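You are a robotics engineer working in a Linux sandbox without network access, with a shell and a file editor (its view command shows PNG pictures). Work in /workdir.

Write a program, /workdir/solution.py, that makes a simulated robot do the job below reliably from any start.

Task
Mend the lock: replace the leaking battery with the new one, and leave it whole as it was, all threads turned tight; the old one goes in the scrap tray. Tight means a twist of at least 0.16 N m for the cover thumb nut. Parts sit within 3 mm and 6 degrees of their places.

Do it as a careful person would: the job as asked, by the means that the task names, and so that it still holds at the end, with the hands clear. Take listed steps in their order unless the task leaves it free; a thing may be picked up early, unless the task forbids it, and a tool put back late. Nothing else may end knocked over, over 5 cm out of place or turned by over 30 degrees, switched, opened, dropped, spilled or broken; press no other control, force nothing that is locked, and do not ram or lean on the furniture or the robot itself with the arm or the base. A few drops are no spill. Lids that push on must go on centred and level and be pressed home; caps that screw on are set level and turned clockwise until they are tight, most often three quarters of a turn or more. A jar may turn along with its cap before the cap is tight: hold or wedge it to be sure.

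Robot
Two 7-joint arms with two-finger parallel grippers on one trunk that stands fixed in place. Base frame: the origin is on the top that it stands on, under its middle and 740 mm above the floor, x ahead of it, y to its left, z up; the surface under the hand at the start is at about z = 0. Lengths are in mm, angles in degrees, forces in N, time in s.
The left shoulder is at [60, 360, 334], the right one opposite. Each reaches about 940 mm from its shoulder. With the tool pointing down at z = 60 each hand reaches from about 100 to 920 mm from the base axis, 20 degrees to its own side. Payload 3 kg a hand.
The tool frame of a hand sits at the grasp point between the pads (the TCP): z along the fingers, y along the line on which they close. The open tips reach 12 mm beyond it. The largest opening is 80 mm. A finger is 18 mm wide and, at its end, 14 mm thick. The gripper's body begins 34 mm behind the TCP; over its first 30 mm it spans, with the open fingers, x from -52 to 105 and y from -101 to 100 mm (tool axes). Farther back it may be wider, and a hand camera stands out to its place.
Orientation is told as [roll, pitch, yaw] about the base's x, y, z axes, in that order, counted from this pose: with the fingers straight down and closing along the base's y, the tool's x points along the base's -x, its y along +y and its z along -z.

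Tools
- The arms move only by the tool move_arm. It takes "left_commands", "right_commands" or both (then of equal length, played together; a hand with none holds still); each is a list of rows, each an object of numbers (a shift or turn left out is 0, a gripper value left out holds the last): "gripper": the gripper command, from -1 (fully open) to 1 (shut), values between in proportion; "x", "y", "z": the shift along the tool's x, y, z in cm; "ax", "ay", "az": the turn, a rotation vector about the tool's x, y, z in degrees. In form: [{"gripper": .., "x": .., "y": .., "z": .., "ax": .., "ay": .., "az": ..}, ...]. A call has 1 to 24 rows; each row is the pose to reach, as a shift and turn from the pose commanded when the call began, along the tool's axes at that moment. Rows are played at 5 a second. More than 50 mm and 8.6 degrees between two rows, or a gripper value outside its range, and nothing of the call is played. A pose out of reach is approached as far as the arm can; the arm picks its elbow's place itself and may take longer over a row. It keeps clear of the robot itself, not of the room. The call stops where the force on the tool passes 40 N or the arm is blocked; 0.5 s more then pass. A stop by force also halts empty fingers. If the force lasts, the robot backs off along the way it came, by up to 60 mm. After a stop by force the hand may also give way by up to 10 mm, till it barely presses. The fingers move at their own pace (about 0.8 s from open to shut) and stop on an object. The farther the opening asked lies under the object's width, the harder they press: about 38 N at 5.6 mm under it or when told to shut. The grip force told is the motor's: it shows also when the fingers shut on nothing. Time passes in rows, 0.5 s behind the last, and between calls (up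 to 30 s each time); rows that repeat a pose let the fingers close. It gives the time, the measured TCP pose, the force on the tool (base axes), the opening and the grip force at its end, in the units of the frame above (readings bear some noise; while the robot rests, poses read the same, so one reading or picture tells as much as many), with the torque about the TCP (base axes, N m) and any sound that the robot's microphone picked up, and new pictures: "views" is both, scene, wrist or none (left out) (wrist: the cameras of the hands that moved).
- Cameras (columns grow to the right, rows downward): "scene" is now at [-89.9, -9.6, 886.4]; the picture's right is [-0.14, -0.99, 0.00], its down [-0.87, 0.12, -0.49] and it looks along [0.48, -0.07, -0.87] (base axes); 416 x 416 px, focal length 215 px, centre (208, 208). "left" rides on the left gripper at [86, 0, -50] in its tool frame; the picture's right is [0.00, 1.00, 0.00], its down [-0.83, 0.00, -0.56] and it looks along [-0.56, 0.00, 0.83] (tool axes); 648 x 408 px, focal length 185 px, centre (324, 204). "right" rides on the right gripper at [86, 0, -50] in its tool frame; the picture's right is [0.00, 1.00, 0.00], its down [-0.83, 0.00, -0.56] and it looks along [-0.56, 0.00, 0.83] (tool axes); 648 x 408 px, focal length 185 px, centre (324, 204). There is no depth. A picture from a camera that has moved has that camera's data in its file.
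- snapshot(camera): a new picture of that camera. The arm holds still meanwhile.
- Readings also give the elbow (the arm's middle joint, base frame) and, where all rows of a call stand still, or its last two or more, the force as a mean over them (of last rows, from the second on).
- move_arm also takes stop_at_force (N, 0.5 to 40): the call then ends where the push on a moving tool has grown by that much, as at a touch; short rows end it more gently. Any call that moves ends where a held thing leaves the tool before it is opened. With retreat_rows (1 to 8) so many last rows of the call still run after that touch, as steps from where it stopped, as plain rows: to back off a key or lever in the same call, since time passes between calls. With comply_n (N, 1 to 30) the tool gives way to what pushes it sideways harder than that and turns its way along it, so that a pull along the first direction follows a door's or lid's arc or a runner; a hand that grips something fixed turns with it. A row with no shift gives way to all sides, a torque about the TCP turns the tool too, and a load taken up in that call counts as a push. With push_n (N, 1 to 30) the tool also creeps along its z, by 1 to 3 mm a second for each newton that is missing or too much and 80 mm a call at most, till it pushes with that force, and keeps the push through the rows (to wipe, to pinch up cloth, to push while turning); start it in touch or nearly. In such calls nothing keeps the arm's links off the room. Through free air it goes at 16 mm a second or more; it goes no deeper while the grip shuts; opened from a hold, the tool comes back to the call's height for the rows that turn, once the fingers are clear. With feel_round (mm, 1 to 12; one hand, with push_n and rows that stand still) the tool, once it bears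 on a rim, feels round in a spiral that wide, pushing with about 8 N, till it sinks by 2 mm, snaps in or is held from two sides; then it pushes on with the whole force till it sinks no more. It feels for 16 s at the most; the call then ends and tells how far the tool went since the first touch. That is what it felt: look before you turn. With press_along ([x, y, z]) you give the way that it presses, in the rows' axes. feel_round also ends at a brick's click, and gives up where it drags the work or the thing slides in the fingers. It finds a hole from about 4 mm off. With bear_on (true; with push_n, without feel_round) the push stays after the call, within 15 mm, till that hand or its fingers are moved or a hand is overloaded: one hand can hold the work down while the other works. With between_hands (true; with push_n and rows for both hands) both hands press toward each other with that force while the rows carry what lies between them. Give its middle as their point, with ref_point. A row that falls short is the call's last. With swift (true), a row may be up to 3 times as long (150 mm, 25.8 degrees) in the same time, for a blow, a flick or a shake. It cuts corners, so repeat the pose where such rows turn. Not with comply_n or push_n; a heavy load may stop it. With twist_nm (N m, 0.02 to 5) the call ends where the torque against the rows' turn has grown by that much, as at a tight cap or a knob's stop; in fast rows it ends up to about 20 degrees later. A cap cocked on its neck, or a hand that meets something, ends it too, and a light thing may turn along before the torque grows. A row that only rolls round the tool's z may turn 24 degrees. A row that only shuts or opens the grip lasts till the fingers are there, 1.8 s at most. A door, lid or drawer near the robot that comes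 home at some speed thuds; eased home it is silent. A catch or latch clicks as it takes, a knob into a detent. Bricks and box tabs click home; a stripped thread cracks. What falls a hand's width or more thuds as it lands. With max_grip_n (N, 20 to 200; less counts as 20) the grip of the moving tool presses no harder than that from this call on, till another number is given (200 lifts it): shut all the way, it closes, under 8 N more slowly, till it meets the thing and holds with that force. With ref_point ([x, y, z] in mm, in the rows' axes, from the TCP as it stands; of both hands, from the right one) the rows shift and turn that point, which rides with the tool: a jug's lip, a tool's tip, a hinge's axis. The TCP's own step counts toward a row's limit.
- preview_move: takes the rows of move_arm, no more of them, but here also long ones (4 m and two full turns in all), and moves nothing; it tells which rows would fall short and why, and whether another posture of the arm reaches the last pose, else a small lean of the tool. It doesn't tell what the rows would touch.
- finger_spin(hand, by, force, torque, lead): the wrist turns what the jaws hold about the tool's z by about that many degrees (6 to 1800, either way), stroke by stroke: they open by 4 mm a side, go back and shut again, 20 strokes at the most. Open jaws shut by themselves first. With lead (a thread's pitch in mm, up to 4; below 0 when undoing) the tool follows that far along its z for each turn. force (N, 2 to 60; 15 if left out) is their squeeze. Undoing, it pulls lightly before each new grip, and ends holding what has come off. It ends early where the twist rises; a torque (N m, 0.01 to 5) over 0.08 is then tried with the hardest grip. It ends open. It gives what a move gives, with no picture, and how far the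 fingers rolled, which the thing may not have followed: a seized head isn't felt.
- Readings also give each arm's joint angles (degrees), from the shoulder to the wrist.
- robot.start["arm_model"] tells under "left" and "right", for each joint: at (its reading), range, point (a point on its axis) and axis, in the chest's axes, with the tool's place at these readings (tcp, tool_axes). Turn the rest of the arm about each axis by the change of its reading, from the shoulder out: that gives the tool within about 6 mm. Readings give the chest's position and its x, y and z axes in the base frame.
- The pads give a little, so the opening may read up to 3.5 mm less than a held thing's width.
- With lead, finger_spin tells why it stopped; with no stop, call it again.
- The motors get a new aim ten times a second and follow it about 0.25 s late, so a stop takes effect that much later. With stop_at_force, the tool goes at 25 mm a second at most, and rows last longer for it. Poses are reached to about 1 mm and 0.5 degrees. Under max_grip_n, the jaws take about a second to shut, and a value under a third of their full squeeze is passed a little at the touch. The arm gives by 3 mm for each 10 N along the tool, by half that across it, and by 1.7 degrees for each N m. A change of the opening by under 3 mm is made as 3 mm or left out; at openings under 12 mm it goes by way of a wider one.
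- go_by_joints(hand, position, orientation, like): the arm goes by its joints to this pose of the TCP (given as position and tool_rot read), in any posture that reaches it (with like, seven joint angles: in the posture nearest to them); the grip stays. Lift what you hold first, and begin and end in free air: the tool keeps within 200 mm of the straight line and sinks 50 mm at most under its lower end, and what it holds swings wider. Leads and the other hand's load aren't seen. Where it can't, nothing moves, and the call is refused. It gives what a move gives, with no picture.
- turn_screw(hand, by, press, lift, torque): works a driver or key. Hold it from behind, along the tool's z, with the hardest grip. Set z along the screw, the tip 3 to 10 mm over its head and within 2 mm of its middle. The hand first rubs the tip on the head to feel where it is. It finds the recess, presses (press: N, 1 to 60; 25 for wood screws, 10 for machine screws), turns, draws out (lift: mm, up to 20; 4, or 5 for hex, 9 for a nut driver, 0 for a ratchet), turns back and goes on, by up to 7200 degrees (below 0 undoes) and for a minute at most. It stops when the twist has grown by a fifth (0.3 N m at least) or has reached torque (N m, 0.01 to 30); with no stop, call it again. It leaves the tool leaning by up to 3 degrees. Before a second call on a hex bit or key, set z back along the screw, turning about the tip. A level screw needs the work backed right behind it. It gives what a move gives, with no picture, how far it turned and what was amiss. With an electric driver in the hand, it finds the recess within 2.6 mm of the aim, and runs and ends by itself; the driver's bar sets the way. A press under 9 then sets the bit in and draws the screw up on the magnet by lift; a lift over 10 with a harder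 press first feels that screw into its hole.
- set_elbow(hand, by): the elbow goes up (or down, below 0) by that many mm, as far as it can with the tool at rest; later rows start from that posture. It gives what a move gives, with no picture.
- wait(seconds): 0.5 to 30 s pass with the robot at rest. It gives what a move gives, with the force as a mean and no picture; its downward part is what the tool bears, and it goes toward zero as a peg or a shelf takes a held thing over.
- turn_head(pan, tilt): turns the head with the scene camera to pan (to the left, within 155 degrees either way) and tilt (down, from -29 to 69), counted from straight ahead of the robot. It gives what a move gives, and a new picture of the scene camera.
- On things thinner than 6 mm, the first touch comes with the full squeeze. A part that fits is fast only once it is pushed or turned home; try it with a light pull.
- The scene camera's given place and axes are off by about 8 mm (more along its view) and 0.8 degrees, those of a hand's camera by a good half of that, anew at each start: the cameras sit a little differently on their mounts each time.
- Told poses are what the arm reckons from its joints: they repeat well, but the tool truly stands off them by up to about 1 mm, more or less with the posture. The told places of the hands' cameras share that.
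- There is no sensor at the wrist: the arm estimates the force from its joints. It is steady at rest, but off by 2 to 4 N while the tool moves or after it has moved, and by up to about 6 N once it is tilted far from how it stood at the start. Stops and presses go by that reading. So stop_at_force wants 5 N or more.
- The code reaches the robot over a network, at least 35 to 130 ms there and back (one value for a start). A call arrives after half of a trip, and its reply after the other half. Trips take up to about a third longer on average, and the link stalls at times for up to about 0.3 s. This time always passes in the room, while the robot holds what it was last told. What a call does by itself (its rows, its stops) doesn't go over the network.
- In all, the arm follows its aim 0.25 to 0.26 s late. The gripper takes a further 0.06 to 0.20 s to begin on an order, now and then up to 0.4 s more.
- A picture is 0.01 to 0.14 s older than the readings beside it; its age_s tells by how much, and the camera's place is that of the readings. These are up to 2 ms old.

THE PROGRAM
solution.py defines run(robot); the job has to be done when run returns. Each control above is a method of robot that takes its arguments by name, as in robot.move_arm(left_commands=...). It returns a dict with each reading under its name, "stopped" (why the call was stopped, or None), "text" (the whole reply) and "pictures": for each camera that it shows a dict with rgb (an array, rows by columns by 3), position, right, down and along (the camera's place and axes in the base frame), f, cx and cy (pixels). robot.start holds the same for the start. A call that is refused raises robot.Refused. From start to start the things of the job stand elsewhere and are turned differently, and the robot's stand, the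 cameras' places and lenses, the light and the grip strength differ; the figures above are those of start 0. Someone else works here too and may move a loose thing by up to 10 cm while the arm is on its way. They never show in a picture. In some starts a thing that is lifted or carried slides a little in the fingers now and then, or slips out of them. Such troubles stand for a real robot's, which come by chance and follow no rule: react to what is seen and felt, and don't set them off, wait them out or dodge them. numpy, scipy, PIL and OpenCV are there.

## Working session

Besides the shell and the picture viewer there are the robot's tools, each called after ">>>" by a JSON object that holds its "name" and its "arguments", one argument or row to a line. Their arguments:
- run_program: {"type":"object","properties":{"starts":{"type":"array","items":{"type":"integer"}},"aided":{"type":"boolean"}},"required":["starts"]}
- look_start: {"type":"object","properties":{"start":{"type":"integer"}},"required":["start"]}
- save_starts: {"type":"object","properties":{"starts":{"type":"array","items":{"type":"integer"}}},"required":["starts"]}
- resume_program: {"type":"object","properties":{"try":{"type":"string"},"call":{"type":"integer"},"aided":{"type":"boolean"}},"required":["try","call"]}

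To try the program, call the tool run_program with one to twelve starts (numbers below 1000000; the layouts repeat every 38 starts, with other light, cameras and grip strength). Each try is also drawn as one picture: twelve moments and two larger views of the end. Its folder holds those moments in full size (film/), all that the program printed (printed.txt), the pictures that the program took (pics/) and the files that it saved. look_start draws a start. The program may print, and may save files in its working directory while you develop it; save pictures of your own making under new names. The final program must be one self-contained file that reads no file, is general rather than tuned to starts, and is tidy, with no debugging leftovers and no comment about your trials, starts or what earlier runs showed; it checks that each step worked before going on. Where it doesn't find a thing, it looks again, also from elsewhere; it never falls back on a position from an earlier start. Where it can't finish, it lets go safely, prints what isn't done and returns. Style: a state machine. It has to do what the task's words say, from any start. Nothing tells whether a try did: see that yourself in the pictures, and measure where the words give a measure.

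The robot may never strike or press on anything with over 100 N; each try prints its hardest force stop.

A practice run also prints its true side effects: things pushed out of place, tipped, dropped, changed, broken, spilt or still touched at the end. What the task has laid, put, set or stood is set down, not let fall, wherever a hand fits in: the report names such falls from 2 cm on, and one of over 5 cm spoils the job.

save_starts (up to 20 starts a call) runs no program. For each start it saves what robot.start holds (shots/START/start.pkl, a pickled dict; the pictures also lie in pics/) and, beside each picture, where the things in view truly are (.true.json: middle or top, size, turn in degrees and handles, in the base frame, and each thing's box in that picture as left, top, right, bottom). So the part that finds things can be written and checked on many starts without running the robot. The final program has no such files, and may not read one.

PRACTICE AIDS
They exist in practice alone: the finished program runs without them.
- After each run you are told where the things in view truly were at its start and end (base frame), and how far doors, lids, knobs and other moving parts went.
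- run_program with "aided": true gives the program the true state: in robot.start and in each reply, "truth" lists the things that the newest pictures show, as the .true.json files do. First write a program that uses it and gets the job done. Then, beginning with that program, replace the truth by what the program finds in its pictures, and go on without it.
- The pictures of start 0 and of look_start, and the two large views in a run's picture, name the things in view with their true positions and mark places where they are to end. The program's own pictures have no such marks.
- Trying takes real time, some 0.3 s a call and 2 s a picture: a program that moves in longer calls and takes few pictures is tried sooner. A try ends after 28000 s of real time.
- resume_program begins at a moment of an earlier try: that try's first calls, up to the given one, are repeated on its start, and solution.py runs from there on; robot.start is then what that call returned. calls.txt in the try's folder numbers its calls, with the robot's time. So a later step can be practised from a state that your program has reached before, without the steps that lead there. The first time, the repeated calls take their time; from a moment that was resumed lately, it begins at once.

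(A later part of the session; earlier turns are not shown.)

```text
truly, at the end (base frame, mm): door lock middle [138.0, -57.0, 48.0], turned -99.0 degrees; new battery middle [251.0, -297.0, 17.0], turned -5.0 degrees; lock cover middle [138.0, -57.0, 55.0], turned -99.0 degrees; cover thumb nut middle [157.0, 58.0, 80.0], turned -99.0 degrees; cover thumb nut middle [119.0, -171.0, 80.0], turned -99.0 degrees; thumb turn middle [127.0, -126.0, 85.0], turned -99.0 degrees; door lever middle [185.0, -91.0, 95.0], turned -99.0 degrees; lock scrap top [345.0, 111.0, 4.0], turned 145.0 degrees; scrap tray middle [345.0, 111.0, 15.0], turned 145.0 degrees; parts board middle [251.0, -341.0, 4.0], turned -126.0 degrees; leaflet middle [592.0, -64.0, 133.0], turned -87.0 degrees
y; short by 0.0 mm and 16.0 degrees; no clear posture
nut -116 [157.  58.] 1 every row is in reach
nut -116 [157.  58.] -1 every row is in reach
!lift l t 27.2 [134.9, -82.9, 160.4, 0.1, -0.1, -188.9] err [-0.0, -0.2, 0.4] F [1.1, -0.7, -1.8] op 22.6 39.1 J [55, 1, 25, 147, 0, 32, -108] heard: pop
a lever op 22.6 22.6 38.4 ([50.0, 1.0, 5.0], 0) ([51.0, 0.0, 4.0], 0) ([51.0, 0.0, 9.0], 4) SLID
!lift l t 47.2 [128.3, -126.1, 160.4, -0.2, 0.0, -189.1] err [0.3, 0.0, 0.4] F [0.4, -0.6, 0.0] op 12.5 39.1 J [44, 8, 37, 139, -9, 35, -101] heard: pop
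b turn op 12.5 12.5 39.7 ([-2.0, 1.0, 4.0], 0) ([-1.0, 0.0, 4.0], 0) ([-1.0, 0.0, 4.0], 0) 
c turn op 12.5 12.5 38.8 ([-1.0, -0.0, 4.0], 0) ([-1.0, 0.0, 3.0], 0) ([-1.0, 0.0, 3.0], 0) 
d lever op 22.6 22.6 39.0 ([52.0, 0.0, 4.0], 0) ([52.0, 1.0, 5.0], 0) ([52.0, 1.0, 4.0], 0) 
e turn op 12.5 12.5 39.1 ([-2.0, -0.0, 4.0], 0) ([-1.0, 1.0, 4.0], 0) ([-1.0, -0.0, 4.0], 0) 
seat1 l t 103.3 [128.1, -126.2, 100.0, 0.0, -0.1, -188.8] err [0.1, -0.1, 0.0] F [1.0, -0.9, 0.1] op 12.5 38.9 J [48, 18, 32, 138, -21, 27, -92] stopped in row 7 (left hand): the force on the tool changed by as much as was asked; the commanded pose now lies on the row's line, as far along as the tool got
seat2 l t 105.5 [128.2, -126.2, 99.8, 0.0, 0.0, -188.9] err [0.0, 0.0, 0.0] F [0.4, 4.8, 14.5] op 12.5 39.1 J [48, 18, 32, 138, -21, 28, -92] 
seat3 l t 107.6 [128.6, -125.6, 89.2, 0.1, -0.1, -188.8] err [0.0, 0.0, 0.0] F [0.2, 7.2, 19.8] op 12.5 39.2 J [48, 20, 30, 138, -23, 26, -91] heard: snap
{'name': 'thumb turn', 'centre': [127.0, -126.0, 85.0], 'size': [13.0, 32.0, 22.0], 'yaw': -99.0, 'tilt': 0, 'foot_top_z': [74.0, 96.0]}
f lever op 22.6 22.6 38.4 ([52.0, -0.0, 4.0], 0) ([51.0, -1.0, 4.0], 0) ([52.0, 0.0, 5.0], 0) 
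seat1 l t 127.6 [134.5, -83.1, 120.9, -0.1, 0.2, -189.4] err [-0.4, -0.4, 0.0] F [1.2, -1.1, -0.4] op 22.6 39.4 J [39, 9, 40, 147, -14, 27, -99] stopped in row 4 (left hand): the force on the tool changed by as much as was asked; the commanded pose now lies on the row's line, as far along as the tool got
seat2 l t 129.8 [135.1, -82.6, 109.6, -0.3, 0.2, -189.4] err [0.0, 0.0, 0.0] F [1.5, 4.6, 6.8] op 22.6 38.6 J [40, 12, 38, 147, -17, 25, -96] 
seat3 l t 132.0 [134.8, -82.2, 99.3, -0.2, 0.4, -189.4] err [0.0, 0.0, 0.0] F [-0.8, 10.2, 19.7] op 22.6 38.4 J [41, 13, 36, 147, -21, 24, -94] heard: snap
{'name': 'door lever', 'centre': [185.0, -91.0, 95.0], 'size': [23.0, 126.0, 42.0], 'yaw': -99.0, 'tilt': 0, 'foot_top_z': [74.0, 116.0]}

start 26: the program ran to its end; ended at 150 s after 115 calls; force stops 0; side effects: none; picture: runs/012_start26/film.png
truly, at the start (base frame, mm): door lock middle [179.0, -120.0, 48.0], turned -99.0 degrees; new battery middle [312.0, -425.0, 17.0], turned 160.0 degrees; lock cover middle [179.0, -120.0, 55.0], turned -99.0 degrees; door lever middle [226.0, -153.0, 95.0], turned -99.0 degrees; lock scrap top [347.0, 164.0, 4.0], turned -127.0 degrees; leaflet middle [557.0, -221.0, 133.0], turned -77.0 degrees; parts board middle [312.0, -383.0, 4.0], turned -100.0 degrees; scrap tray middle [347.0, 164.0, 15.0], turned -127.0 degrees
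truly, at the end (base frame, mm): door lock middle [179.0, -120.0, 48.0], turned -99.0 degrees; new battery middle [312.0, -425.0, 17.0], turned 160.0 degrees; lock cover middle [179.0, -120.0, 55.0], turned -99.0 degrees; cover thumb nut middle [197.0, -5.0, 80.0], turned -99.0 degrees; cover thumb nut middle [161.0, -234.0, 80.0], turned -99.0 degrees; thumb turn middle [168.0, -189.0, 85.0], turned -99.0 degrees; door lever middle [228.0, -153.0, 63.0], turned -98.0 degrees; lock scrap top [347.0, 164.0, 4.0], turned -127.0 degrees; scrap tray middle [347.0, 164.0, 15.0], turned -127.0 degrees; parts board middle [312.0, -383.0, 4.0], turned -100.0 degrees; leaflet middle [557.0, -221.0, 133.0], turned -77.0 degrees
.  -5.] 1 every row is in reach
nut -116 [197.  -5.] -1 every row is in reach
!lift l t 26.8 [174.8, -144.9, 158.9, 0.2, -0.1, -189.1] err [-0.1, 0.8, -1.1] F [0.3, 1.7, -0.1] op 22.7 35.5 J [47, 12, 29, 134, -10, 36, -105] heard: pop
a lever op 22.7 22.7 35.5 ([52.0, -0.0, 4.0], 0) ([52.0, -0.0, 4.0], 0) ([53.0, 0.0, 5.0], 0) 
!lift l t 47.3 [168.4, -188.6, 162.0, 0.0, -0.3, -189.0] err [0.4, 0.5, 2.0] F [-0.5, 0.7, 0.3] op 12.4 35.5 J [48, 18, 31, 125, -14, 40, -100] heard: pop
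b turn op 12.4 12.4 36.0 ([0.0, 0.0, 6.0], 0) ([-0.0, 0.0, 6.0], 0) ([1.0, 1.0, 7.0], 0) 
c turn op 12.7 12.7 36.2 ([1.0, 0.0, 4.0], 0) ([1.0, 1.0, 4.0], 0) ([1.0, -0.0, 4.0], 0) 
d lever op 22.7 22.7 35.8 ([52.0, -0.0, 4.0], 0) ([51.0, -0.0, 5.0], 0) ([52.0, 1.0, 4.0], 0) 
e turn op 12.7 12.7 35.9 ([-0.0, 1.0, 4.0], 0) ([-0.0, -0.0, 4.0], 0) ([-1.0, 0.0, 4.0], 0) 
seat1 l t 103.6 [167.9, -189.2, 90.1, 0.3, -0.1, -189.1] err [-0.1, -0.1, 0.0] F [-0.4, -0.7, 0.6] op 12.7 36.2 J [49, 28, 29, 124, -24, 33, -94] stopped in row 9 (left hand): the force on the tool changed by as much as was asked; the commanded pose now lies on the row's line, as far along as the tool got
seat2 l t 105.7 [168.0, -189.3, 89.8, 0.3, 0.0, -189.1] err [0.0, 0.0, 0.0] F [-1.5, 5.1, 13.9] op 12.7 36.1 J [49, 28, 29, 124, -25, 33, -93] 
seat3 l t 107.9 [168.3, -188.9, 88.7, 0.3, 0.0, -189.2] err [0.0, 0.0, 0.0] F [-2.6, 10.8, 26.7] op 12.7 36.1 J [49, 28, 28, 124, -25, 32, -93] heard: snap
{'name': 'thumb turn', 'centre': [168.0, -189.0, 85.0], 'size': [13.0, 32.0, 22.0], 'yaw': -99.0, 'tilt': 0, 'foot_top_z': [74.0, 96.0]}
f lever op 22.7 22.7 36.3 ([54.0, 1.0, -4.0], 0) ([54.0, 1.0, -4.0], 0) ([54.0, -0.0, -4.0], 0) 
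seat1 l t 128.5 [174.3, -145.6, 112.9, 0.0, 0.0, -188.9] err [-0.6, 0.1, 0.0] F [-0.7, 2.1, 1.4] op 22.7 35.9 J [41, 20, 34, 133, -22, 32, -96] stopped in row 4 (left hand): the force on the tool changed by as much as was asked; the commanded pose now lies on the row's line, as far along as the tool got
seat2 l t 130.7 [174.3, -145.7, 112.9, -0.1, 0.0, -189.0] err [0.0, 0.0, 0.0] F [-1.7, 6.7, 13.3] op 22.7 35.8 J [41, 20, 34, 133, -22, 32, -96] 
seat3 l t 132.8 [174.4, -146.0, 112.7, -0.1, 0.1, -189.0] err [0.0, 0.0, 0.0] F [-2.6, 11.8, 26.5] op 22.7 35.7 J [41, 21, 34, 133, -22, 32, -96] 
{'name': 'door lever', 'centre': [228.0, -153.0, 63.0], 'size': [23.0, 126.0, 42.0], 'yaw': -98.0, 'tilt': 53, 'foot_top_z': [0.0, 126.0]}
CHANGED door lever [226.0, -153.0, 95.0] [228.0, -153.0, 63.0] -98.0

start 36: the program ran to its end; ended at 150 s after 115 calls; force stops 0; side effects: none; picture: runs/012_start36/film.png
truly, at the start (base frame, mm): door lock middle [231.0, -171.0, 48.0], turned -73.0 degrees; new battery middle [246.0, -502.0, 17.0], turned -32.0 degrees; lock cover middle [231.0, -171.0, 55.0], turned -73.0 degrees; cover thumb nut middle [264.0, -282.0, 80.0], turned -73.0 degrees; thumb turn middle [251.0, -238.0, 85.0], turned -73.0 degrees; door lever middle [288.0, -181.0, 95.0], turned -73.0 degrees; lock scrap top [282.0, 108.0, 4.0], turned -81.0 degrees; leaflet middle [539.0, -272.0, 133.0], turned -90.0 degrees; scrap tray middle [282.0, 108.0, 15.0], turned -81.0 degrees; parts board middle [247.0, -473.0, 4.0], turned -98.0 degrees
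truly, at the end (base frame, mm): door lock middle [231.0, -171.0, 48.0], turned -73.0 degrees; new battery middle [246.0, -502.0, 17.0], turned -32.0 degrees; lock cover middle [231.0, -171.0, 55.0], turned -73.0 degrees; cover thumb nut middle [198.0, -60.0, 80.0], turned -73.0 degrees; cover thumb nut middle [264.0, -282.0, 80.0], turned -73.0 degrees; thumb turn middle [251.0, -238.0, 85.0], turned -73.0 degrees; door lever middle [374.0, 227.0, 11.0], turned 12.0 degrees; lock scrap top [282.0, 107.0, 4.0], turned -81.0 degrees; leaflet middle [539.0, -272.0, 133.0], turned -90.0 degrees; parts board middle [247.0, -473.0, 4.0], turned -98.0 degrees; scrap tray middle [282.0, 107.0, 15.0], turned -81.0 degrees
] F [0.3, 0.6, -2.0] op 22.8 33.7 J [33, 25, 40, 119, -24, 44, -75] heard: pop
a lever op 22.8 22.8 33.7 ([52.0, 0.0, 5.0], 0) ([52.0, 0.0, 5.0], 0) ([52.0, -0.0, 5.0], 0) 
!lift l t 48.5 [251.4, -238.1, 160.0, 0.0, 0.0, -163.2] err [-0.1, -0.2, 0.0] F [-0.5, 0.5, 0.2] op 12.6 34.7 J [38, 32, 37, 109, -25, 48, -75] heard: pop
b turn op 12.6 12.6 34.1 ([-1.0, 0.0, 4.0], 0) ([-0.0, -0.0, 4.0], 0) ([-1.0, -0.0, 4.0], 0) 
c turn op 12.6 12.6 33.9 ([-1.0, 0.0, 4.0], 0) ([-1.0, -0.0, 4.0], 0) ([-1.0, 0.0, 3.0], 0) 
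d lever op 22.8 22.8 34.0 ([52.0, 1.0, 5.0], 0) ([52.0, 0.0, 5.0], 0) ([52.0, -0.0, 5.0], 0) 
e turn op 12.6 12.6 33.8 ([-1.0, -0.0, 4.0], 0) ([-1.0, 0.0, 4.0], 0) ([-1.0, -0.0, 4.0], 0) 
seat1 l t 105.2 [251.9, -237.8, 90.0, 0.2, 0.0, -163.3] err [0.4, 0.1, 0.0] F [-0.1, 2.5, 3.4] op 12.6 33.8 J [35, 42, 40, 108, -38, 44, -67] stopped in row 9 (left hand): the force on the tool changed by as much as was asked; the commanded pose now lies on the row's line, as far along as the tool got
seat2 l t 107.4 [251.9, -238.0, 89.8, 0.3, 0.1, -163.3] err [0.0, 0.0, 0.0] F [-1.5, 7.0, 14.1] op 12.6 34.1 J [35, 42, 40, 108, -38, 44, -67] 
seat3 l t 109.5 [252.2, -237.6, 89.1, 0.3, 0.1, -163.3] err [0.0, 0.0, 0.0] F [-2.8, 13.7, 26.6] op 12.6 33.9 J [35, 42, 40, 108, -38, 44, -67] heard: snap
{'name': 'thumb turn', 'centre': [251.0, -238.0, 85.0], 'size': [13.0, 32.0, 22.0], 'yaw': -73.0, 'tilt': 0, 'foot_top_z': [74.0, 96.0]}
f lever op 22.8 22.8 33.9 ([57.0, 1.0, -5.0], 0) ([57.0, 0.0, -5.0], 1) ([57.0, 0.0, -4.0], 0) 
seat1 l t 129.8 [237.8, -196.5, 112.5, -0.5, -0.2, -162.8] err [-0.8, -0.6, 0.0] F [0.0, 2.1, 3.3] op 22.8 33.9 J [29, 35, 44, 118, -36, 43, -67] stopped in row 4 (left hand): the force on the tool changed by as much as was asked; the commanded pose now lies on the row's line, as far along as the tool got
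seat2 l t 131.9 [237.8, -196.6, 112.4, -0.5, -0.1, -162.9] err [0.0, 0.0, 0.0] F [-1.0, 6.0, 13.0] op 22.8 33.9 J [29, 35, 44, 118, -36, 43, -67] 
seat3 l t 134.1 [237.8, -196.8, 112.4, -0.5, -0.1, -162.9] err [0.0, 0.0, 0.0] F [-2.2, 11.6, 26.3] op 22.8 34.2 J [29, 35, 44, 118, -36, 43, -67] 
{'name': 'door lever', 'centre': [290.0, -174.0, 153.0], 'size': [23.0, 126.0, 42.0], 'yaw': -73.0, 'tilt': 1, 'foot_top_z': [132.0, 175.0]}
! l t 144.1 [478.2, 331.9, 268.1, -0.3, 0.1, 0.5] err [-1.8, 1.9, -11.9] F [-2.2, -1.2, 1.2] op 35.8 0.1 J [-27, -20, 31, 147, 13, 51, -6] heard: thud
CHANGED door lever [288.0, -181.0, 95.0] [374.0, 227.0, 11.0] 12.0
```

```bash
cd /workdir; ls; ls src runs; cat src/a_motion.py
```

```text
e1.py
e2.py
e3.py
e4.py
e5.py
e6.py
e7.py
e8.py
grid.py
k_t.py
kin0.py
lib0.py
mk.sh
mont.py
pics
pr.sh
runs
shots
solution.py
src
start0
t.py
tab.py
v
v_leaf.py
v_top.py
runs:
002_start1
004_start0
005_start0
006_start0
007_start0
008_start0
009_start0
010_start0
011_start0
011_start3
011_start4
011_start6
012_start13
012_start14
012_start16
012_start17
012_start2
012_start20
012_start24
012_start26
012_start36
012_start6
012_start7
012_start9

src:
a_motion.py
e9.py
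x_dev.py
import itertools

import cv2
import numpy as np
from scipy.spatial.transform import Rotation

DOWN = np.diag([-1.0, 1.0, -1.0])


def turn(roll=0.0, pitch=0.0, yaw=0.0):
    return Rotation.from_euler("xyz", [roll, pitch, yaw], degrees=True).as_matrix()


def frame(position=(0, 0, 0), rotation=np.eye(3)):
    matrix = np.eye(4)
    matrix[:3, :3], matrix[:3, 3] = rotation, position
    return matrix


def flat(x=0.0, y=0.0, z=0.0, yaw=0.0):
    return frame((x, y, z), turn(yaw=yaw))


def apply(matrix, points):
    return np.asarray(points, float) @ matrix[:3, :3].T + matrix[:3, 3]


def inverse(matrix):
    return frame(-matrix[:3, :3].T @ matrix[:3, 3], matrix[:3, :3].T)


def heading(matrix):
    return float(np.degrees(np.arctan2(matrix[1, 0], matrix[0, 0])))


def wrap(angle, period=360.0):
    return (angle + period / 2) % period - period / 2


def tool_frame(pose):
    return frame(pose[:3], turn(*pose[3:]) @ DOWN)


def tool_pose(matrix):
    angles = Rotation.from_matrix(matrix[:3, :3] @ DOWN).as_euler("xyz", degrees=True)
    return np.r_[matrix[:3, 3], angles]


def raised(pose, z):
    return np.r_[pose[:2], z, pose[3:]]


def eased(length, top_speed, gain):
    for count in itertools.count(1):
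        ramp = gain * (np.arange(count) + 0.6)
        steps = np.minimum(top_speed, np.minimum(ramp, ramp[::-1]))
        if steps.sum() >= length:
            return np.cumsum(steps) / steps.sum()


class Arm:
    WRIST = (-195.0, 105.0)

    def __init__(self, robot, side, reply):
        self.robot, self.side = robot, side
        self.sign = 1.0 if side == "left" else -1.0
        self.shoulder = np.array([60.0, 360.0 * self.sign])
        self.read(reply)
        self.aim = self.pose.copy()

    def read(self, reply):
        self.reply = reply
        self.joints = np.array(reply[self.side + "_joint angles"], float)
        self.opening = reply[self.side + "_opening"]
        self.squeeze = reply[self.side + "_grasp_force"]
        self.force = np.array(reply.get(self.side + "_mean force", reply[self.side + "_contact_force"]), float)
        self.pose = np.r_[reply[self.side + "_position"], reply[self.side + "_tool_rot"]]
        self.pose = self.wound(self.pose, self.joints[6])

    def wrist(self, pose):
        x, y = pose[:2] - self.shoulder
        return self.sign * (pose[5] - np.degrees(np.arctan2(y, x)))

    def wound(self, pose, wrist=-45.0):
        pose = np.array(pose, float)
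        pose[5] += self.sign * 360.0 * np.round((wrist - self.wrist(pose)) / 360.0)
        return pose

    def rows(self, poses):
        here, rows = inverse(tool_frame(self.aim)), []
        for pose in poses:
            step = here @ tool_frame(pose)
            spin = Rotation.from_matrix(step[:3, :3]).as_rotvec(degrees=True)
            angle, expected = np.linalg.norm(spin), self.aim[5] - pose[5]
            if abs(expected) > 150 and spin[2] * expected < 0:
                spin *= (angle - 360.0) / angle
            rows.append(dict(zip(("x", "y", "z", "ax", "ay", "az"), map(float, np.r_[step[:3, 3] / 10, spin]))))
        return rows

    def play(self, poses, openings=None, **options):
        rows = self.rows(poses)
        for row, opening in zip(rows, openings or []):
            if opening is not None:
                row["gripper"] = float(np.clip(1 - opening / 40, -1, 1))
        start = self.aim
        self.read(self.robot.move_arm(**{self.side + "_commands": rows}, **options))
        text = self.reply["text"]
        self.short = "out of reach" in text
        self.aim = np.array(poses[-1], float)
        if "on the row's line" in text and np.linalg.norm(self.aim[:3] - start[:3]) > 0.5:
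            way = self.aim - start
            self.aim = start + way * np.dot(self.pose[:3] - start[:3], way[:3]) / np.dot(way[:3], way[:3])
        elif self.short or self.reply["stopped"] or "push_n" in options:
            self.aim = self.pose.copy()
        return not (self.short or self.reply["stopped"])

    def move(self, goal, speed=42.0, opening=None, **options):
        start, way = self.aim, np.asarray(goal, float) - self.aim
        length = max(np.linalg.norm(way[:3]), speed / 8.0 * np.linalg.norm(way[3:]) * 1.02, 0.01)
        legs = int(np.ceil(len(eased(length, speed, 14.0)) / 21))
        for leg in range(legs):
            poses = [start + way * (leg + part) / legs for part in eased(length / legs, speed, 14.0)]
            if not self.play(poses, [opening], **options):
                return False
        return True

    def grip(self, opening, **options):
        return self.play([self.aim], [opening], **options)

    def preview(self, poses):
        reply = self.robot.preview_move(**{self.side + "_commands": self.rows(poses)})
        return reply["text"]
```

```bash
cd /workdir; cat src/x_dev.py; cat src/e9.py; cat kin0.py; cat grid.py; cat pr.sh; cat tab.py
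```

```text
import pickle
def note(r):
    import re
    return ' | '.join(l for l in r['text'].split('\n') if not l.startswith(('left_','right_','chest','head','t:','stops so far')) and 'joints allow' not in l)[:230]
def show(a,tag):
    print(tag,a.side[0],'t',a.reply['t'],np.round(a.pose,1).tolist(),'err',np.round(a.pose-a.aim,1)[:3].tolist(),'F',np.round(a.force,1).tolist(),'op',a.opening,a.squeeze,'J',np.round(a.joints).astype(int).tolist(),note(a.reply))
def snap(a,name,cam=None):
    cam=cam or a.side
    r=a.robot.snapshot(camera=cam)
    p=r['pictures'][cam]
    pickle.dump((p,{k:v for k,v in a.reply.items() if k not in('pictures','arm_model')},r.get('truth')),open(name+'.pkl','wb'))
    return r
def tr(r,name):
    t=[t for t in r['truth'] if name in t['name']]
    return t[0] if t else None
def run(robot):
    A=Arm(robot,'left',robot.start); B=Arm(robot,'right',robot.start)
    T0={t['name']:t for t in robot.start['truth']}
    def lockof(t): return flat(t['centre'][0],t['centre'][1],0,t['yaw'])
    L=lockof(T0['door lock'])
    def at(F,l,w,z,a=0,pitch=0): return A.wound(np.r_[apply(F,[l,w,z]),0,pitch,heading(F)+90+a])
    def go(a,p,tag='',**kw):
        ok=a.move(p,**kw)
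        if not ok or 'heard' in a.reply['text']: show(a,'!'+tag)
        return ok
    go(B,[440,-520,300,0,0,0])
    go(A,[480,330,280,0,0,0]); snap(A,'scene0','scene')
    k=0
    for l,w,z,a,p in ((0,0,200,-60,0),(0,0,200,-120,0),(0,30,180,-180,20),(0,0,170,-180,0)):
        go(A,at(L,l,w,z,a,p),'cal'); r=snap(A,'k%d'%k); k+=1
    L=lockof(tr(r,'door lock'))
    for l in (116,-116):
        go(A,at(L,l,0,170,-150),'hover'); 
        base=at(L,l,0,87,0); base[5]+=-45-A.wrist(base)
        for sg in (1,-1):
            print('nut',l,np.round(base[:2]),sg,A.preview([raised(base,170),base]+[base+[0,0,0,0,0,sg*15*i] for i in range(1,11)])[:150])
    def carry(name,zt,op,src,dst,zdst,tag,seat=False):
        go(A,raised(A.aim,160)); go(A,raised(src,160),'to',opening=op); r=snap(A,tag+'0'); t=tr(r,name)
        if t is None: print('not seen',name); return False
        off=-52 if 'lever' in name else 0
        F=flat(t['centre'][0],t['centre'][1],0,t['yaw']); g=np.r_[apply(F,[0,off,t['foot_top_z'][0]+zt]),src[3:]]
        d=np.linalg.norm(g[:2]-src[:2])
        if d>4 or t['tilt']>5:
            print('MOVED',name,t,src)
            if t['tilt']>5: return False
            g[5]+=wrap(t['yaw']+90-g[5],180); go(A,raised(g,160))
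        else: g[:2]=src[:2]
        go(A,g,'down'); A.grip(0); r=snap(A,tag+'1')
        def rel(r):
            t=tr(r,name); p=r['pictures']['left']
            return (np.round(apply(inverse(tool_frame(A.pose)),t['centre'])).tolist(),t['tilt']) if t else None
        r0=rel(r); o0=A.opening
        go(A,raised(g,160),'lift'); r1=rel(snap(A,tag+'2'))
        go(A,raised(dst,160),'carry'); go(A,raised(dst,zdst+zt+(30 if seat else 8)),'lower'); r2=rel(snap(A,tag+'3'))
        print(tag,name,'op',o0,A.opening,A.squeeze,r0,r1,r2, 'SLID' if r2 is None or r0 is None or np.abs(np.subtract(r0[0],r2[0])).max()>1 or r2[1]>1 else '')
        if A.opening<3:
            go(A,raised(A.aim,200),opening=80); r=snap(A,tag+'lost'); print('LOST',tr(r,name),tr(snap(A,tag+'lostscene','scene'),name)); return False
        if seat:
            A.move(raised(dst,zdst+zt-4),speed=4,stop_at_force=8); show(A,'seat1')
            A.play([A.aim]*8,push_n=15); show(A,'seat2')
            A.play([A.aim]*8,push_n=28); show(A,'seat3')
        else: A.move(raised(dst,zt-6),speed=4,stop_at_force=7)
        A.grip(op); go(A,raised(A.aim,160),'up')
        if seat: print(tr(snap(A,tag+'4'),name))
        return True
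    lev=at(L,26,0,0,-180); tu=at(L,70,0,0,-180)
    P=[np.array([560,420,0,0,0,-180.]),np.array([470,340,0,0,0,-180.]),np.array([560,370,0,0,0,-180.]),np.array([430,290,0,0,0,-180.])]
    ok1=carry('lever',26,36,lev,P[0],0,'a'); ok2=carry('turn',15,30,tu,P[1],0,'b')
    if ok2: ok2=carry('turn',15,30,P[1],P[3],0,'c')
    if ok1: ok1=carry('lever',26,36,P[0],P[2],0,'d')
    if ok2: ok2=carry('turn',15,30,P[3],tu,74,'e',True)
    if ok1: ok1=carry('lever',26,36,P[2],lev,74,'f',True)
    go(A,[480,330,280,0,0,0])
    c=T0['new battery']['centre']
    go(B,[c[0]+130,c[1],200,0,20,0],'batt'); snap(B,'bat0'); go(B,[c[0]+50,c[1],100,0,30,0],'batt'); snap(B,'bat1')
    go(B,[440,-520,300,0,0,0]); r=snap(B,'scene1','scene')
    for t in r['truth']:
        if t['name'] in T0 and 'centre' in t and 'nut' not in t['name'] and np.linalg.norm(np.subtract(t['centre'],T0[t['name']]['centre']))>3: print('CHANGED',t['name'],T0[t['name']]['centre'],t['centre'],t['yaw'])
class Kin:
    def __init__(s,m,chest):
        s.at=np.array(m['at']); s.lo,s.hi=np.array(m['range']).T
        s.pt=np.array(m['point'])+chest; s.ax=np.array(m['axis']); s.ax/=np.linalg.norm(s.ax,axis=1)[:,None]
        s.tcp=np.array(m['tcp'])+chest; s.R=np.array(m['tool_axes']).T
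    def fk(s,q):
        R=np.eye(3); t=np.zeros(3); P=[];A=[]
        Rs=Rot.from_rotvec(s.ax*np.radians(q-s.at)[:,None]).as_matrix()
        for i in range(7):
            P.append(R@s.pt[i]+t); A.append(R@s.ax[i])
            t=t+R@(s.pt[i]-Rs[i]@s.pt[i]); R=R@Rs[i]
        return R@s.tcp+t,R@s.R,np.array(P),np.array(A)
    def ik(s,p,R,q,it=60,margin=3):
        q=np.array(q,float)
        for k in range(it):
            x,Q,P,A=s.fk(q)
            e=np.r_[(p-x)/300,Rot.from_matrix(R@Q.T).as_rotvec()]
            if np.linalg.norm(e)<1e-3: return q
            J=np.vstack([np.cross(A,x-P).T/300,A.T])
            dq=J.T@np.linalg.solve(J@J.T+1e-3*np.eye(6),e)
            dq*=min(1,0.4/np.abs(dq).max())
            q=np.clip(q+np.degrees(dq),s.lo+margin,s.hi-margin)
        return None
import sys,cv2,numpy as np
# grid.py out cols scale gamma files...
out=sys.argv[1]; cols=int(sys.argv[2]); sc=float(sys.argv[3]); g=float(sys.argv[4])
ims=[]
for f in sys.argv[5:]:
    crop=None
    if ':' in f: f,c=f.split(':'); crop=list(map(int,c.split(',')))
    im=cv2.imread(f)
    if crop: im=im[crop[1]:crop[3],crop[0]:crop[2]]
    im=cv2.resize(im,None,fx=sc,fy=sc,interpolation=cv2.INTER_CUBIC if sc>=1 else cv2.INTER_AREA)
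    im=np.clip((im/255.)**g*255,0,255).astype(np.uint8)
    cv2.putText(im,'/'.join(f.split('/')[-2:])[:-4],(3,14),0,0.45,(0,255,255),1)
    ims.append(im)
H=max(i.shape[0] for i in ims); W=max(i.shape[1] for i in ims)
ims=[cv2.copyMakeBorder(i,0,H-i.shape[0],0,W-i.shape[1],0) for i in ims]
while len(ims)%cols: ims.append(ims[0]*0)
cv2.imwrite(out,np.vstack([np.hstack(ims[r:r+cols]) for r in range(0,len(ims),cols)]))
#!/bin/bash
d=${1:-$(ls -d runs/*|tail -1)}
sed "s/[a-z]* joints allow a turn about the tool.s z of: \[[^]]*\]//; s/| stops so far: [0-9]*, the hardest at [0-9]* N//" $d/printed.txt | cut -c1-${2:-260}
import json,glob,pickle
sizes={}
for s in range(38):
    T={}
    for c in ('scene','left','right'):
        for t in json.load(open(f'shots/{s}/pics/000_{c}.true.json'))['things']:
            T[t['name']]=t
            sizes.setdefault(t['name'],set()).add((tuple(t['size']),tuple(t.get('foot_top_z',()))))
    d=pickle.load(open(f'shots/{s}/start.pkl','rb'))
    def f(n):
        if n not in T: return n+' -'
        t=T[n]; return '%s %d,%d/%d'%(n.split()[-1][:4],t['centre'][0],t['centre'][1],t['yaw'])
    print(s,*[f(n) for n in ('door lock','door lever','new battery','parts board','scrap tray','leaflet')],sep=' | ')
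for k,v in sizes.items(): print(k,v)
```

View /workdir/start0/pics/000_scene.png

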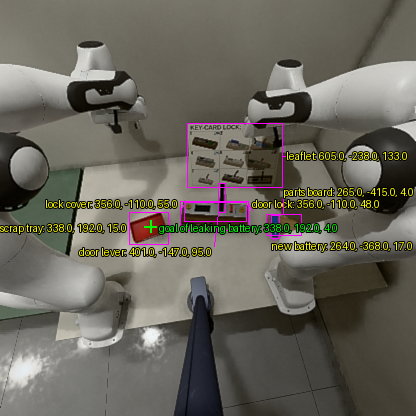

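```bash
cd /workdir; ls runs/012_start13 runs/012_start13/pics; cat shots/0/pics/000_scene.true.json | head -c 3000; python3 tab.py | head -40 | cut -c1-140
```

```text
runs/012_start13:
a0.pkl
a1.pkl
a2.pkl
a3.pkl
b0.pkl
b1.pkl
b2.pkl
b3.pkl
bat0.pkl
bat1.pkl
c0.pkl
c1.pkl
c2.pkl
c3.pkl
calls.txt
d0.pkl
d1.pkl
d2.pkl
d3.pkl
dlost.pkl
dlostscene.pkl
e0.pkl
e1.pkl
e2.pkl
e3.pkl
e4.pkl
film
film.png
k0.pkl
k1.pkl
k2.pkl
k3.pkl
pics
printed.txt
scene0.pkl
scene1.pkl
solution.py

runs/012_start13/pics:
000_left.json
000_left.png
000_right.json
000_right.png
000_scene.json
000_scene.png
004_scene.json
004_scene.png
006_left.json
006_left.png
009_left.json
009_left.png
011_left.json
011_left.png
013_left.json
013_left.png
024_left.json
024_left.png
027_left.json
027_left.png
029_left.json
029_left.png
033_left.json
033_left.png
041_left.json
041_left.png
044_left.json
044_left.png
046_left.json
046_left.png
050_left.json
050_left.png
057_left.json
057_left.png
060_left.json
060_left.png
063_left.json
063_left.png
066_left.json
066_left.png
074_left.json
074_left.png
077_left.json
077_left.png
079_left.json
079_left.png
083_left.json
083_left.png
085_left.json
085_left.png
086_scene.json
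086_scene.png
089_left.json
089_left.png
093_left.json
093_left.png
095_left.json
095_left.png
099_left.json
099_left.png
106_left.json
106_left.png
111_right.json
111_right.png
114_right.json
114_right.png
116_scene.json
116_scene.png
{"time_s": 0.0, "things": [{"name": "door lock", "centre": [356.0, -110.0, 48.0], "size": [300.0, 110.0, 96.0], "yaw": -103.0, "tilt": 0, "foot_top_z": [0.0, 96.0], "box": [180, 201, 248, 230]}, {"name": "new battery", "centre": [264.0, -368.0, 17.0], "size": [105.0, 30.0, 17.0], "yaw": -15.0, "tilt": 0, "foot_top_z": [8.0, 25.0], "box": [271, 215, 279, 238]}, {"name": "lock cover", "centre": [356.0, -110.0, 55.0], "size": [270.0, 58.0, 36.0], "yaw": -103.0, "tilt": 0, "foot_top_z": [37.0, 73.0], "box": [184, 202, 246, 221]}, {"name": "door lever", "centre": [401.0, -147.0, 95.0], "size": [23.0, 126.0, 42.0], "yaw": -103.0, "tilt": 0, "foot_top_z": [74.0, 116.0], "box": [218, 183, 225, 212]}, {"name": "lock scrap", "top": [338.0, 192.0, 4.0], "size": [144.0, 94.0], "yaw": -77.0}, {"name": "leaflet", "centre": [605.0, -238.0, 133.0], "size": [420.0, 193.0, 265.0], "yaw": -97.0, "tilt": 0, "foot_top_z": [0.0, 265.0], "box": [187, 123, 282, 187]}, {"name": "parts board", "centre": [265.0, -415.0, 4.0], "size": [150.0, 90.0, 8.0], "yaw": -110.0, "tilt": 0, "foot_top_z": [0.0, 8.0], "box": [266, 214, 301, 235]}, {"name": "scrap tray", "centre": [338.0, 192.0, 15.0], "size": [150.0, 100.0, 30.0], "yaw": -77.0, "tilt": 0, "foot_top_z": [0.0, 30.0], "box": [129, 212, 168, 244]}]}0 | lock 356,-110/-103 | leve 401,-147/-103 | batt 264,-368/-15 | boar 265,-415/-110 | tray 338,192/-77 | leaf 605,-238/-97
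1 | lock 353,-73/-90 | leve 405,-98/-90 | batt 296,-363/-56 | boar 328,-355/-82 | tray 298,197/-62 | leaf 597,-54/-90
2 | lock 266,-70/-134 | leve 285,-124/-134 | batt 263,-371/29 | boar 283,-327/-121 | tray 268,229/-74 | leaf 535,-187/-91
3 | lock 271,-90/-140 | leve 285,-146/-140 | batt 322,-431/97 | boar 340,-363/-86 | tray 340,191/-67 | leaf 580,-114/-91
4 | lock 296,-113/-92 | leve 347,-141/-92 | batt 267,-433/4 | boar 281,-387/-79 | tray 307,170/-98 | leaf 572,-121/-93
5 | lock 248,-140/-98 | leve 295,-173/-98 | batt 293,-424/111 | boar 284,-475/-88 | tray 319,145/-59 | leaf 575,-74/-103
6 | lock 289,-100/-39 | leve 341,-76/-39 | batt 314,-455/155 | boar 341,-372/-115 | tray 310,178/-117 | leaf 582,-110/-87
7 | lock 172,-108/-101 | leve 218,-143/-101 | batt 259,-384/164 | boar 253,-422/-70 | tray 329,209/-101 | leaf 531,-82/-82
8 | lock 206,-90/-118 | leve 239,-137/-118 | batt 316,-383/167 | boar 303,-352/-89 | tray 306,178/-68 | leaf 615,15/-91
9 | lock 342,-101/-67 | leve 400,-104/-67 | batt 258,-439/-98 | boar 276,-393/-70 | scrap tray - | leaf 617,-131/-85
10 | lock 257,-106/-126 | leve 283,-158/-126 | batt 234,-412/6 | boar 263,-416/-112 | tray 320,186/-58 | leaf 536,-6/-93
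11 | lock 241,-53/-132 | leve 262,-107/-132 | batt 275,-409/173 | boar 255,-348/-60 | tray 260,208/-85 | leaf 604,-178/-96
12 | lock 210,-120/-118 | leve 243,-167/-118 | batt 229,-364/67 | boar 273,-372/-92 | tray 243,160/-120 | leaf 545,-34/-101
13 | lock 178,-126/-92 | leve 228,-154/-92 | batt 303,-433/-87 | parts board - | scrap tray - | leaf 609,-98/-89
14 | lock 285,8/-107 | leve 327,-32/-107 | batt 296,-342/-134 | boar 250,-302/-111 | tray 255,303/-100 | leaf 547,-7/-93
15 | lock 211,-94/-89 | leve 263,-119/-89 | batt 241,-368/86 | boar 273,-434/-115 | tray 322,203/-90 | leaf 570,11/-73
16 | lock 140,-92/-99 | leve 187,-126/-99 | batt 242,-405/39 | boar 276,-422/-98 | tray 334,83/-103 | leaf 590,-210/-97
17 | lock 206,-102/-57 | leve 263,-96/-57 | batt 315,-344/-67 | boar 263,-360/-97 | tray 297,187/-96 | leaf 566,-46/-93
18 | lock 378,-133/-82 | leve 433,-151/-82 | batt 242,-459/151 | parts board - | tray 273,151/-58 | leaf 627,-103/-90
19 | lock 205,-121/-100 | leve 252,-156/-100 | batt 276,-413/47 | boar 254,-401/-103 | tray 306,173/-78 | leaf 542,-231/-85
20 | lock 388,-124/-103 | leve 432,-161/-103 | batt 273,-380/-74 | boar 269,-411/-110 | scrap tray - | leaf 618,-84/-91
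21 | lock 266,-117/-112 | leve 304,-161/-112 | batt 312,-358/-180 | boar 283,-413/-104 | scrap tray - | leaf 518,-76/-92
22 | lock 258,-2/-112 | leve 296,-45/-112 | batt 230,-317/71 | parts board - | tray 256,293/-68 | leaf 543,40/-88
23 | lock 255,-131/-97 | leve 303,-163/-97 | batt 325,-346/-145 | boar 288,-395/-63 | scrap tray - | leaf 563,-46/-77
24 | lock 139,-57/-99 | leve 185,-91/-99 | batt 251,-297/-5 | boar 251,-341/-126 | tray 345,111/145 | leaf 592,-64/-87
25 | lock 198,-105/-114 | leve 235,-150/-114 | batt 298,-386/90 | boar 313,-414/-83 | tray 348,188/-73 | leaf 580,-85/-83
26 | lock 179,-120/-99 | leve 226,-153/-99 | batt 312,-425/160 | boar 312,-383/-100 | tray 347,164/-127 | leaf 557,-221/-77
27 | lock 270,-102/-57 | leve 328,-95/-57 | batt 302,-347/44 | boar 325,-371/-59 | tray 345,207/-69 | leaf 591,-150/-102
28 | lock 242,-94/-94 | leve 292,-123/-94 | batt 261,-431/164 | boar 231,-370/-114 | tray 237,177/-109 | leaf 550,-123/-88
29 | lock 294,-61/-112 | leve 332,-105/-112 | batt 287,-290/87 | boar 224,-330/-119 | tray 264,210/-78 | leaf 577,-186/-91
30 | lock 262,-101/-92 | leve 313,-128/-92 | batt 249,-414/-162 | boar 239,-380/-116 | tray 348,186/-58 | leaf 529,-240/-97
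31 | lock 228,-105/-51 | leve 284,-93/-51 | batt 251,-456/-31 | boar 311,-399/-104 | tray 345,171/-119 | leaf 546,-171/-81
32 | lock 232,-104/-54 | leve 289,-95/-54 | batt 315,-356/171 | boar 279,-390/-90 | tray 249,151/-98 | leaf 574,-118/-102
33 | lock 282,-101/-129 | leve 306,-154/-129 | batt 304,-443/-174 | boar 330,-361/-95 | scrap tray - | leaf 608,-177/-95
34 | lock 290,-121/-125 | leve 317,-172/-125 | batt 276,-367/1 | boar 344,-387/-62 | tray 315,160/-68 | leaf 571,-156/-90
35 | lock 273,-104/-92 | leve 324,-132/-92 | batt 339,-428/79 | boar 319,-398/-111 | tray 328,164/-106 | leaf 555,-145/-81
36 | lock 231,-171/-73 | leve 288,-181/-73 | batt 246,-502/-32 | boar 247,-473/-98 | tray 282,108/-81 | leaf 539,-272/-90
37 | lock 311,-65/-125 | leve 338,-115/-125 | batt 298,-304/88 | parts board - | tray 305,225/-81 | leaf 594,-41/-81
door lock {((300.0, 110.0, 96.0), (0.0, 96.0))}
new battery {((105.0, 30.0, 17.0), (0.0, 32.0)), ((105.0, 30.0, 17.0), (-1.0, 29.0)), ((105.0, 30.0, 17.0), (0.0, 29.0)), ((105.0, 30.0, 17.
```

```bash
cd /workdir; python3 grid.py v/a.png 2 1.2 0.8 runs/012_start13/pics/{006,009,011,013,024,027}_left.png
```

```text
(no output)
```

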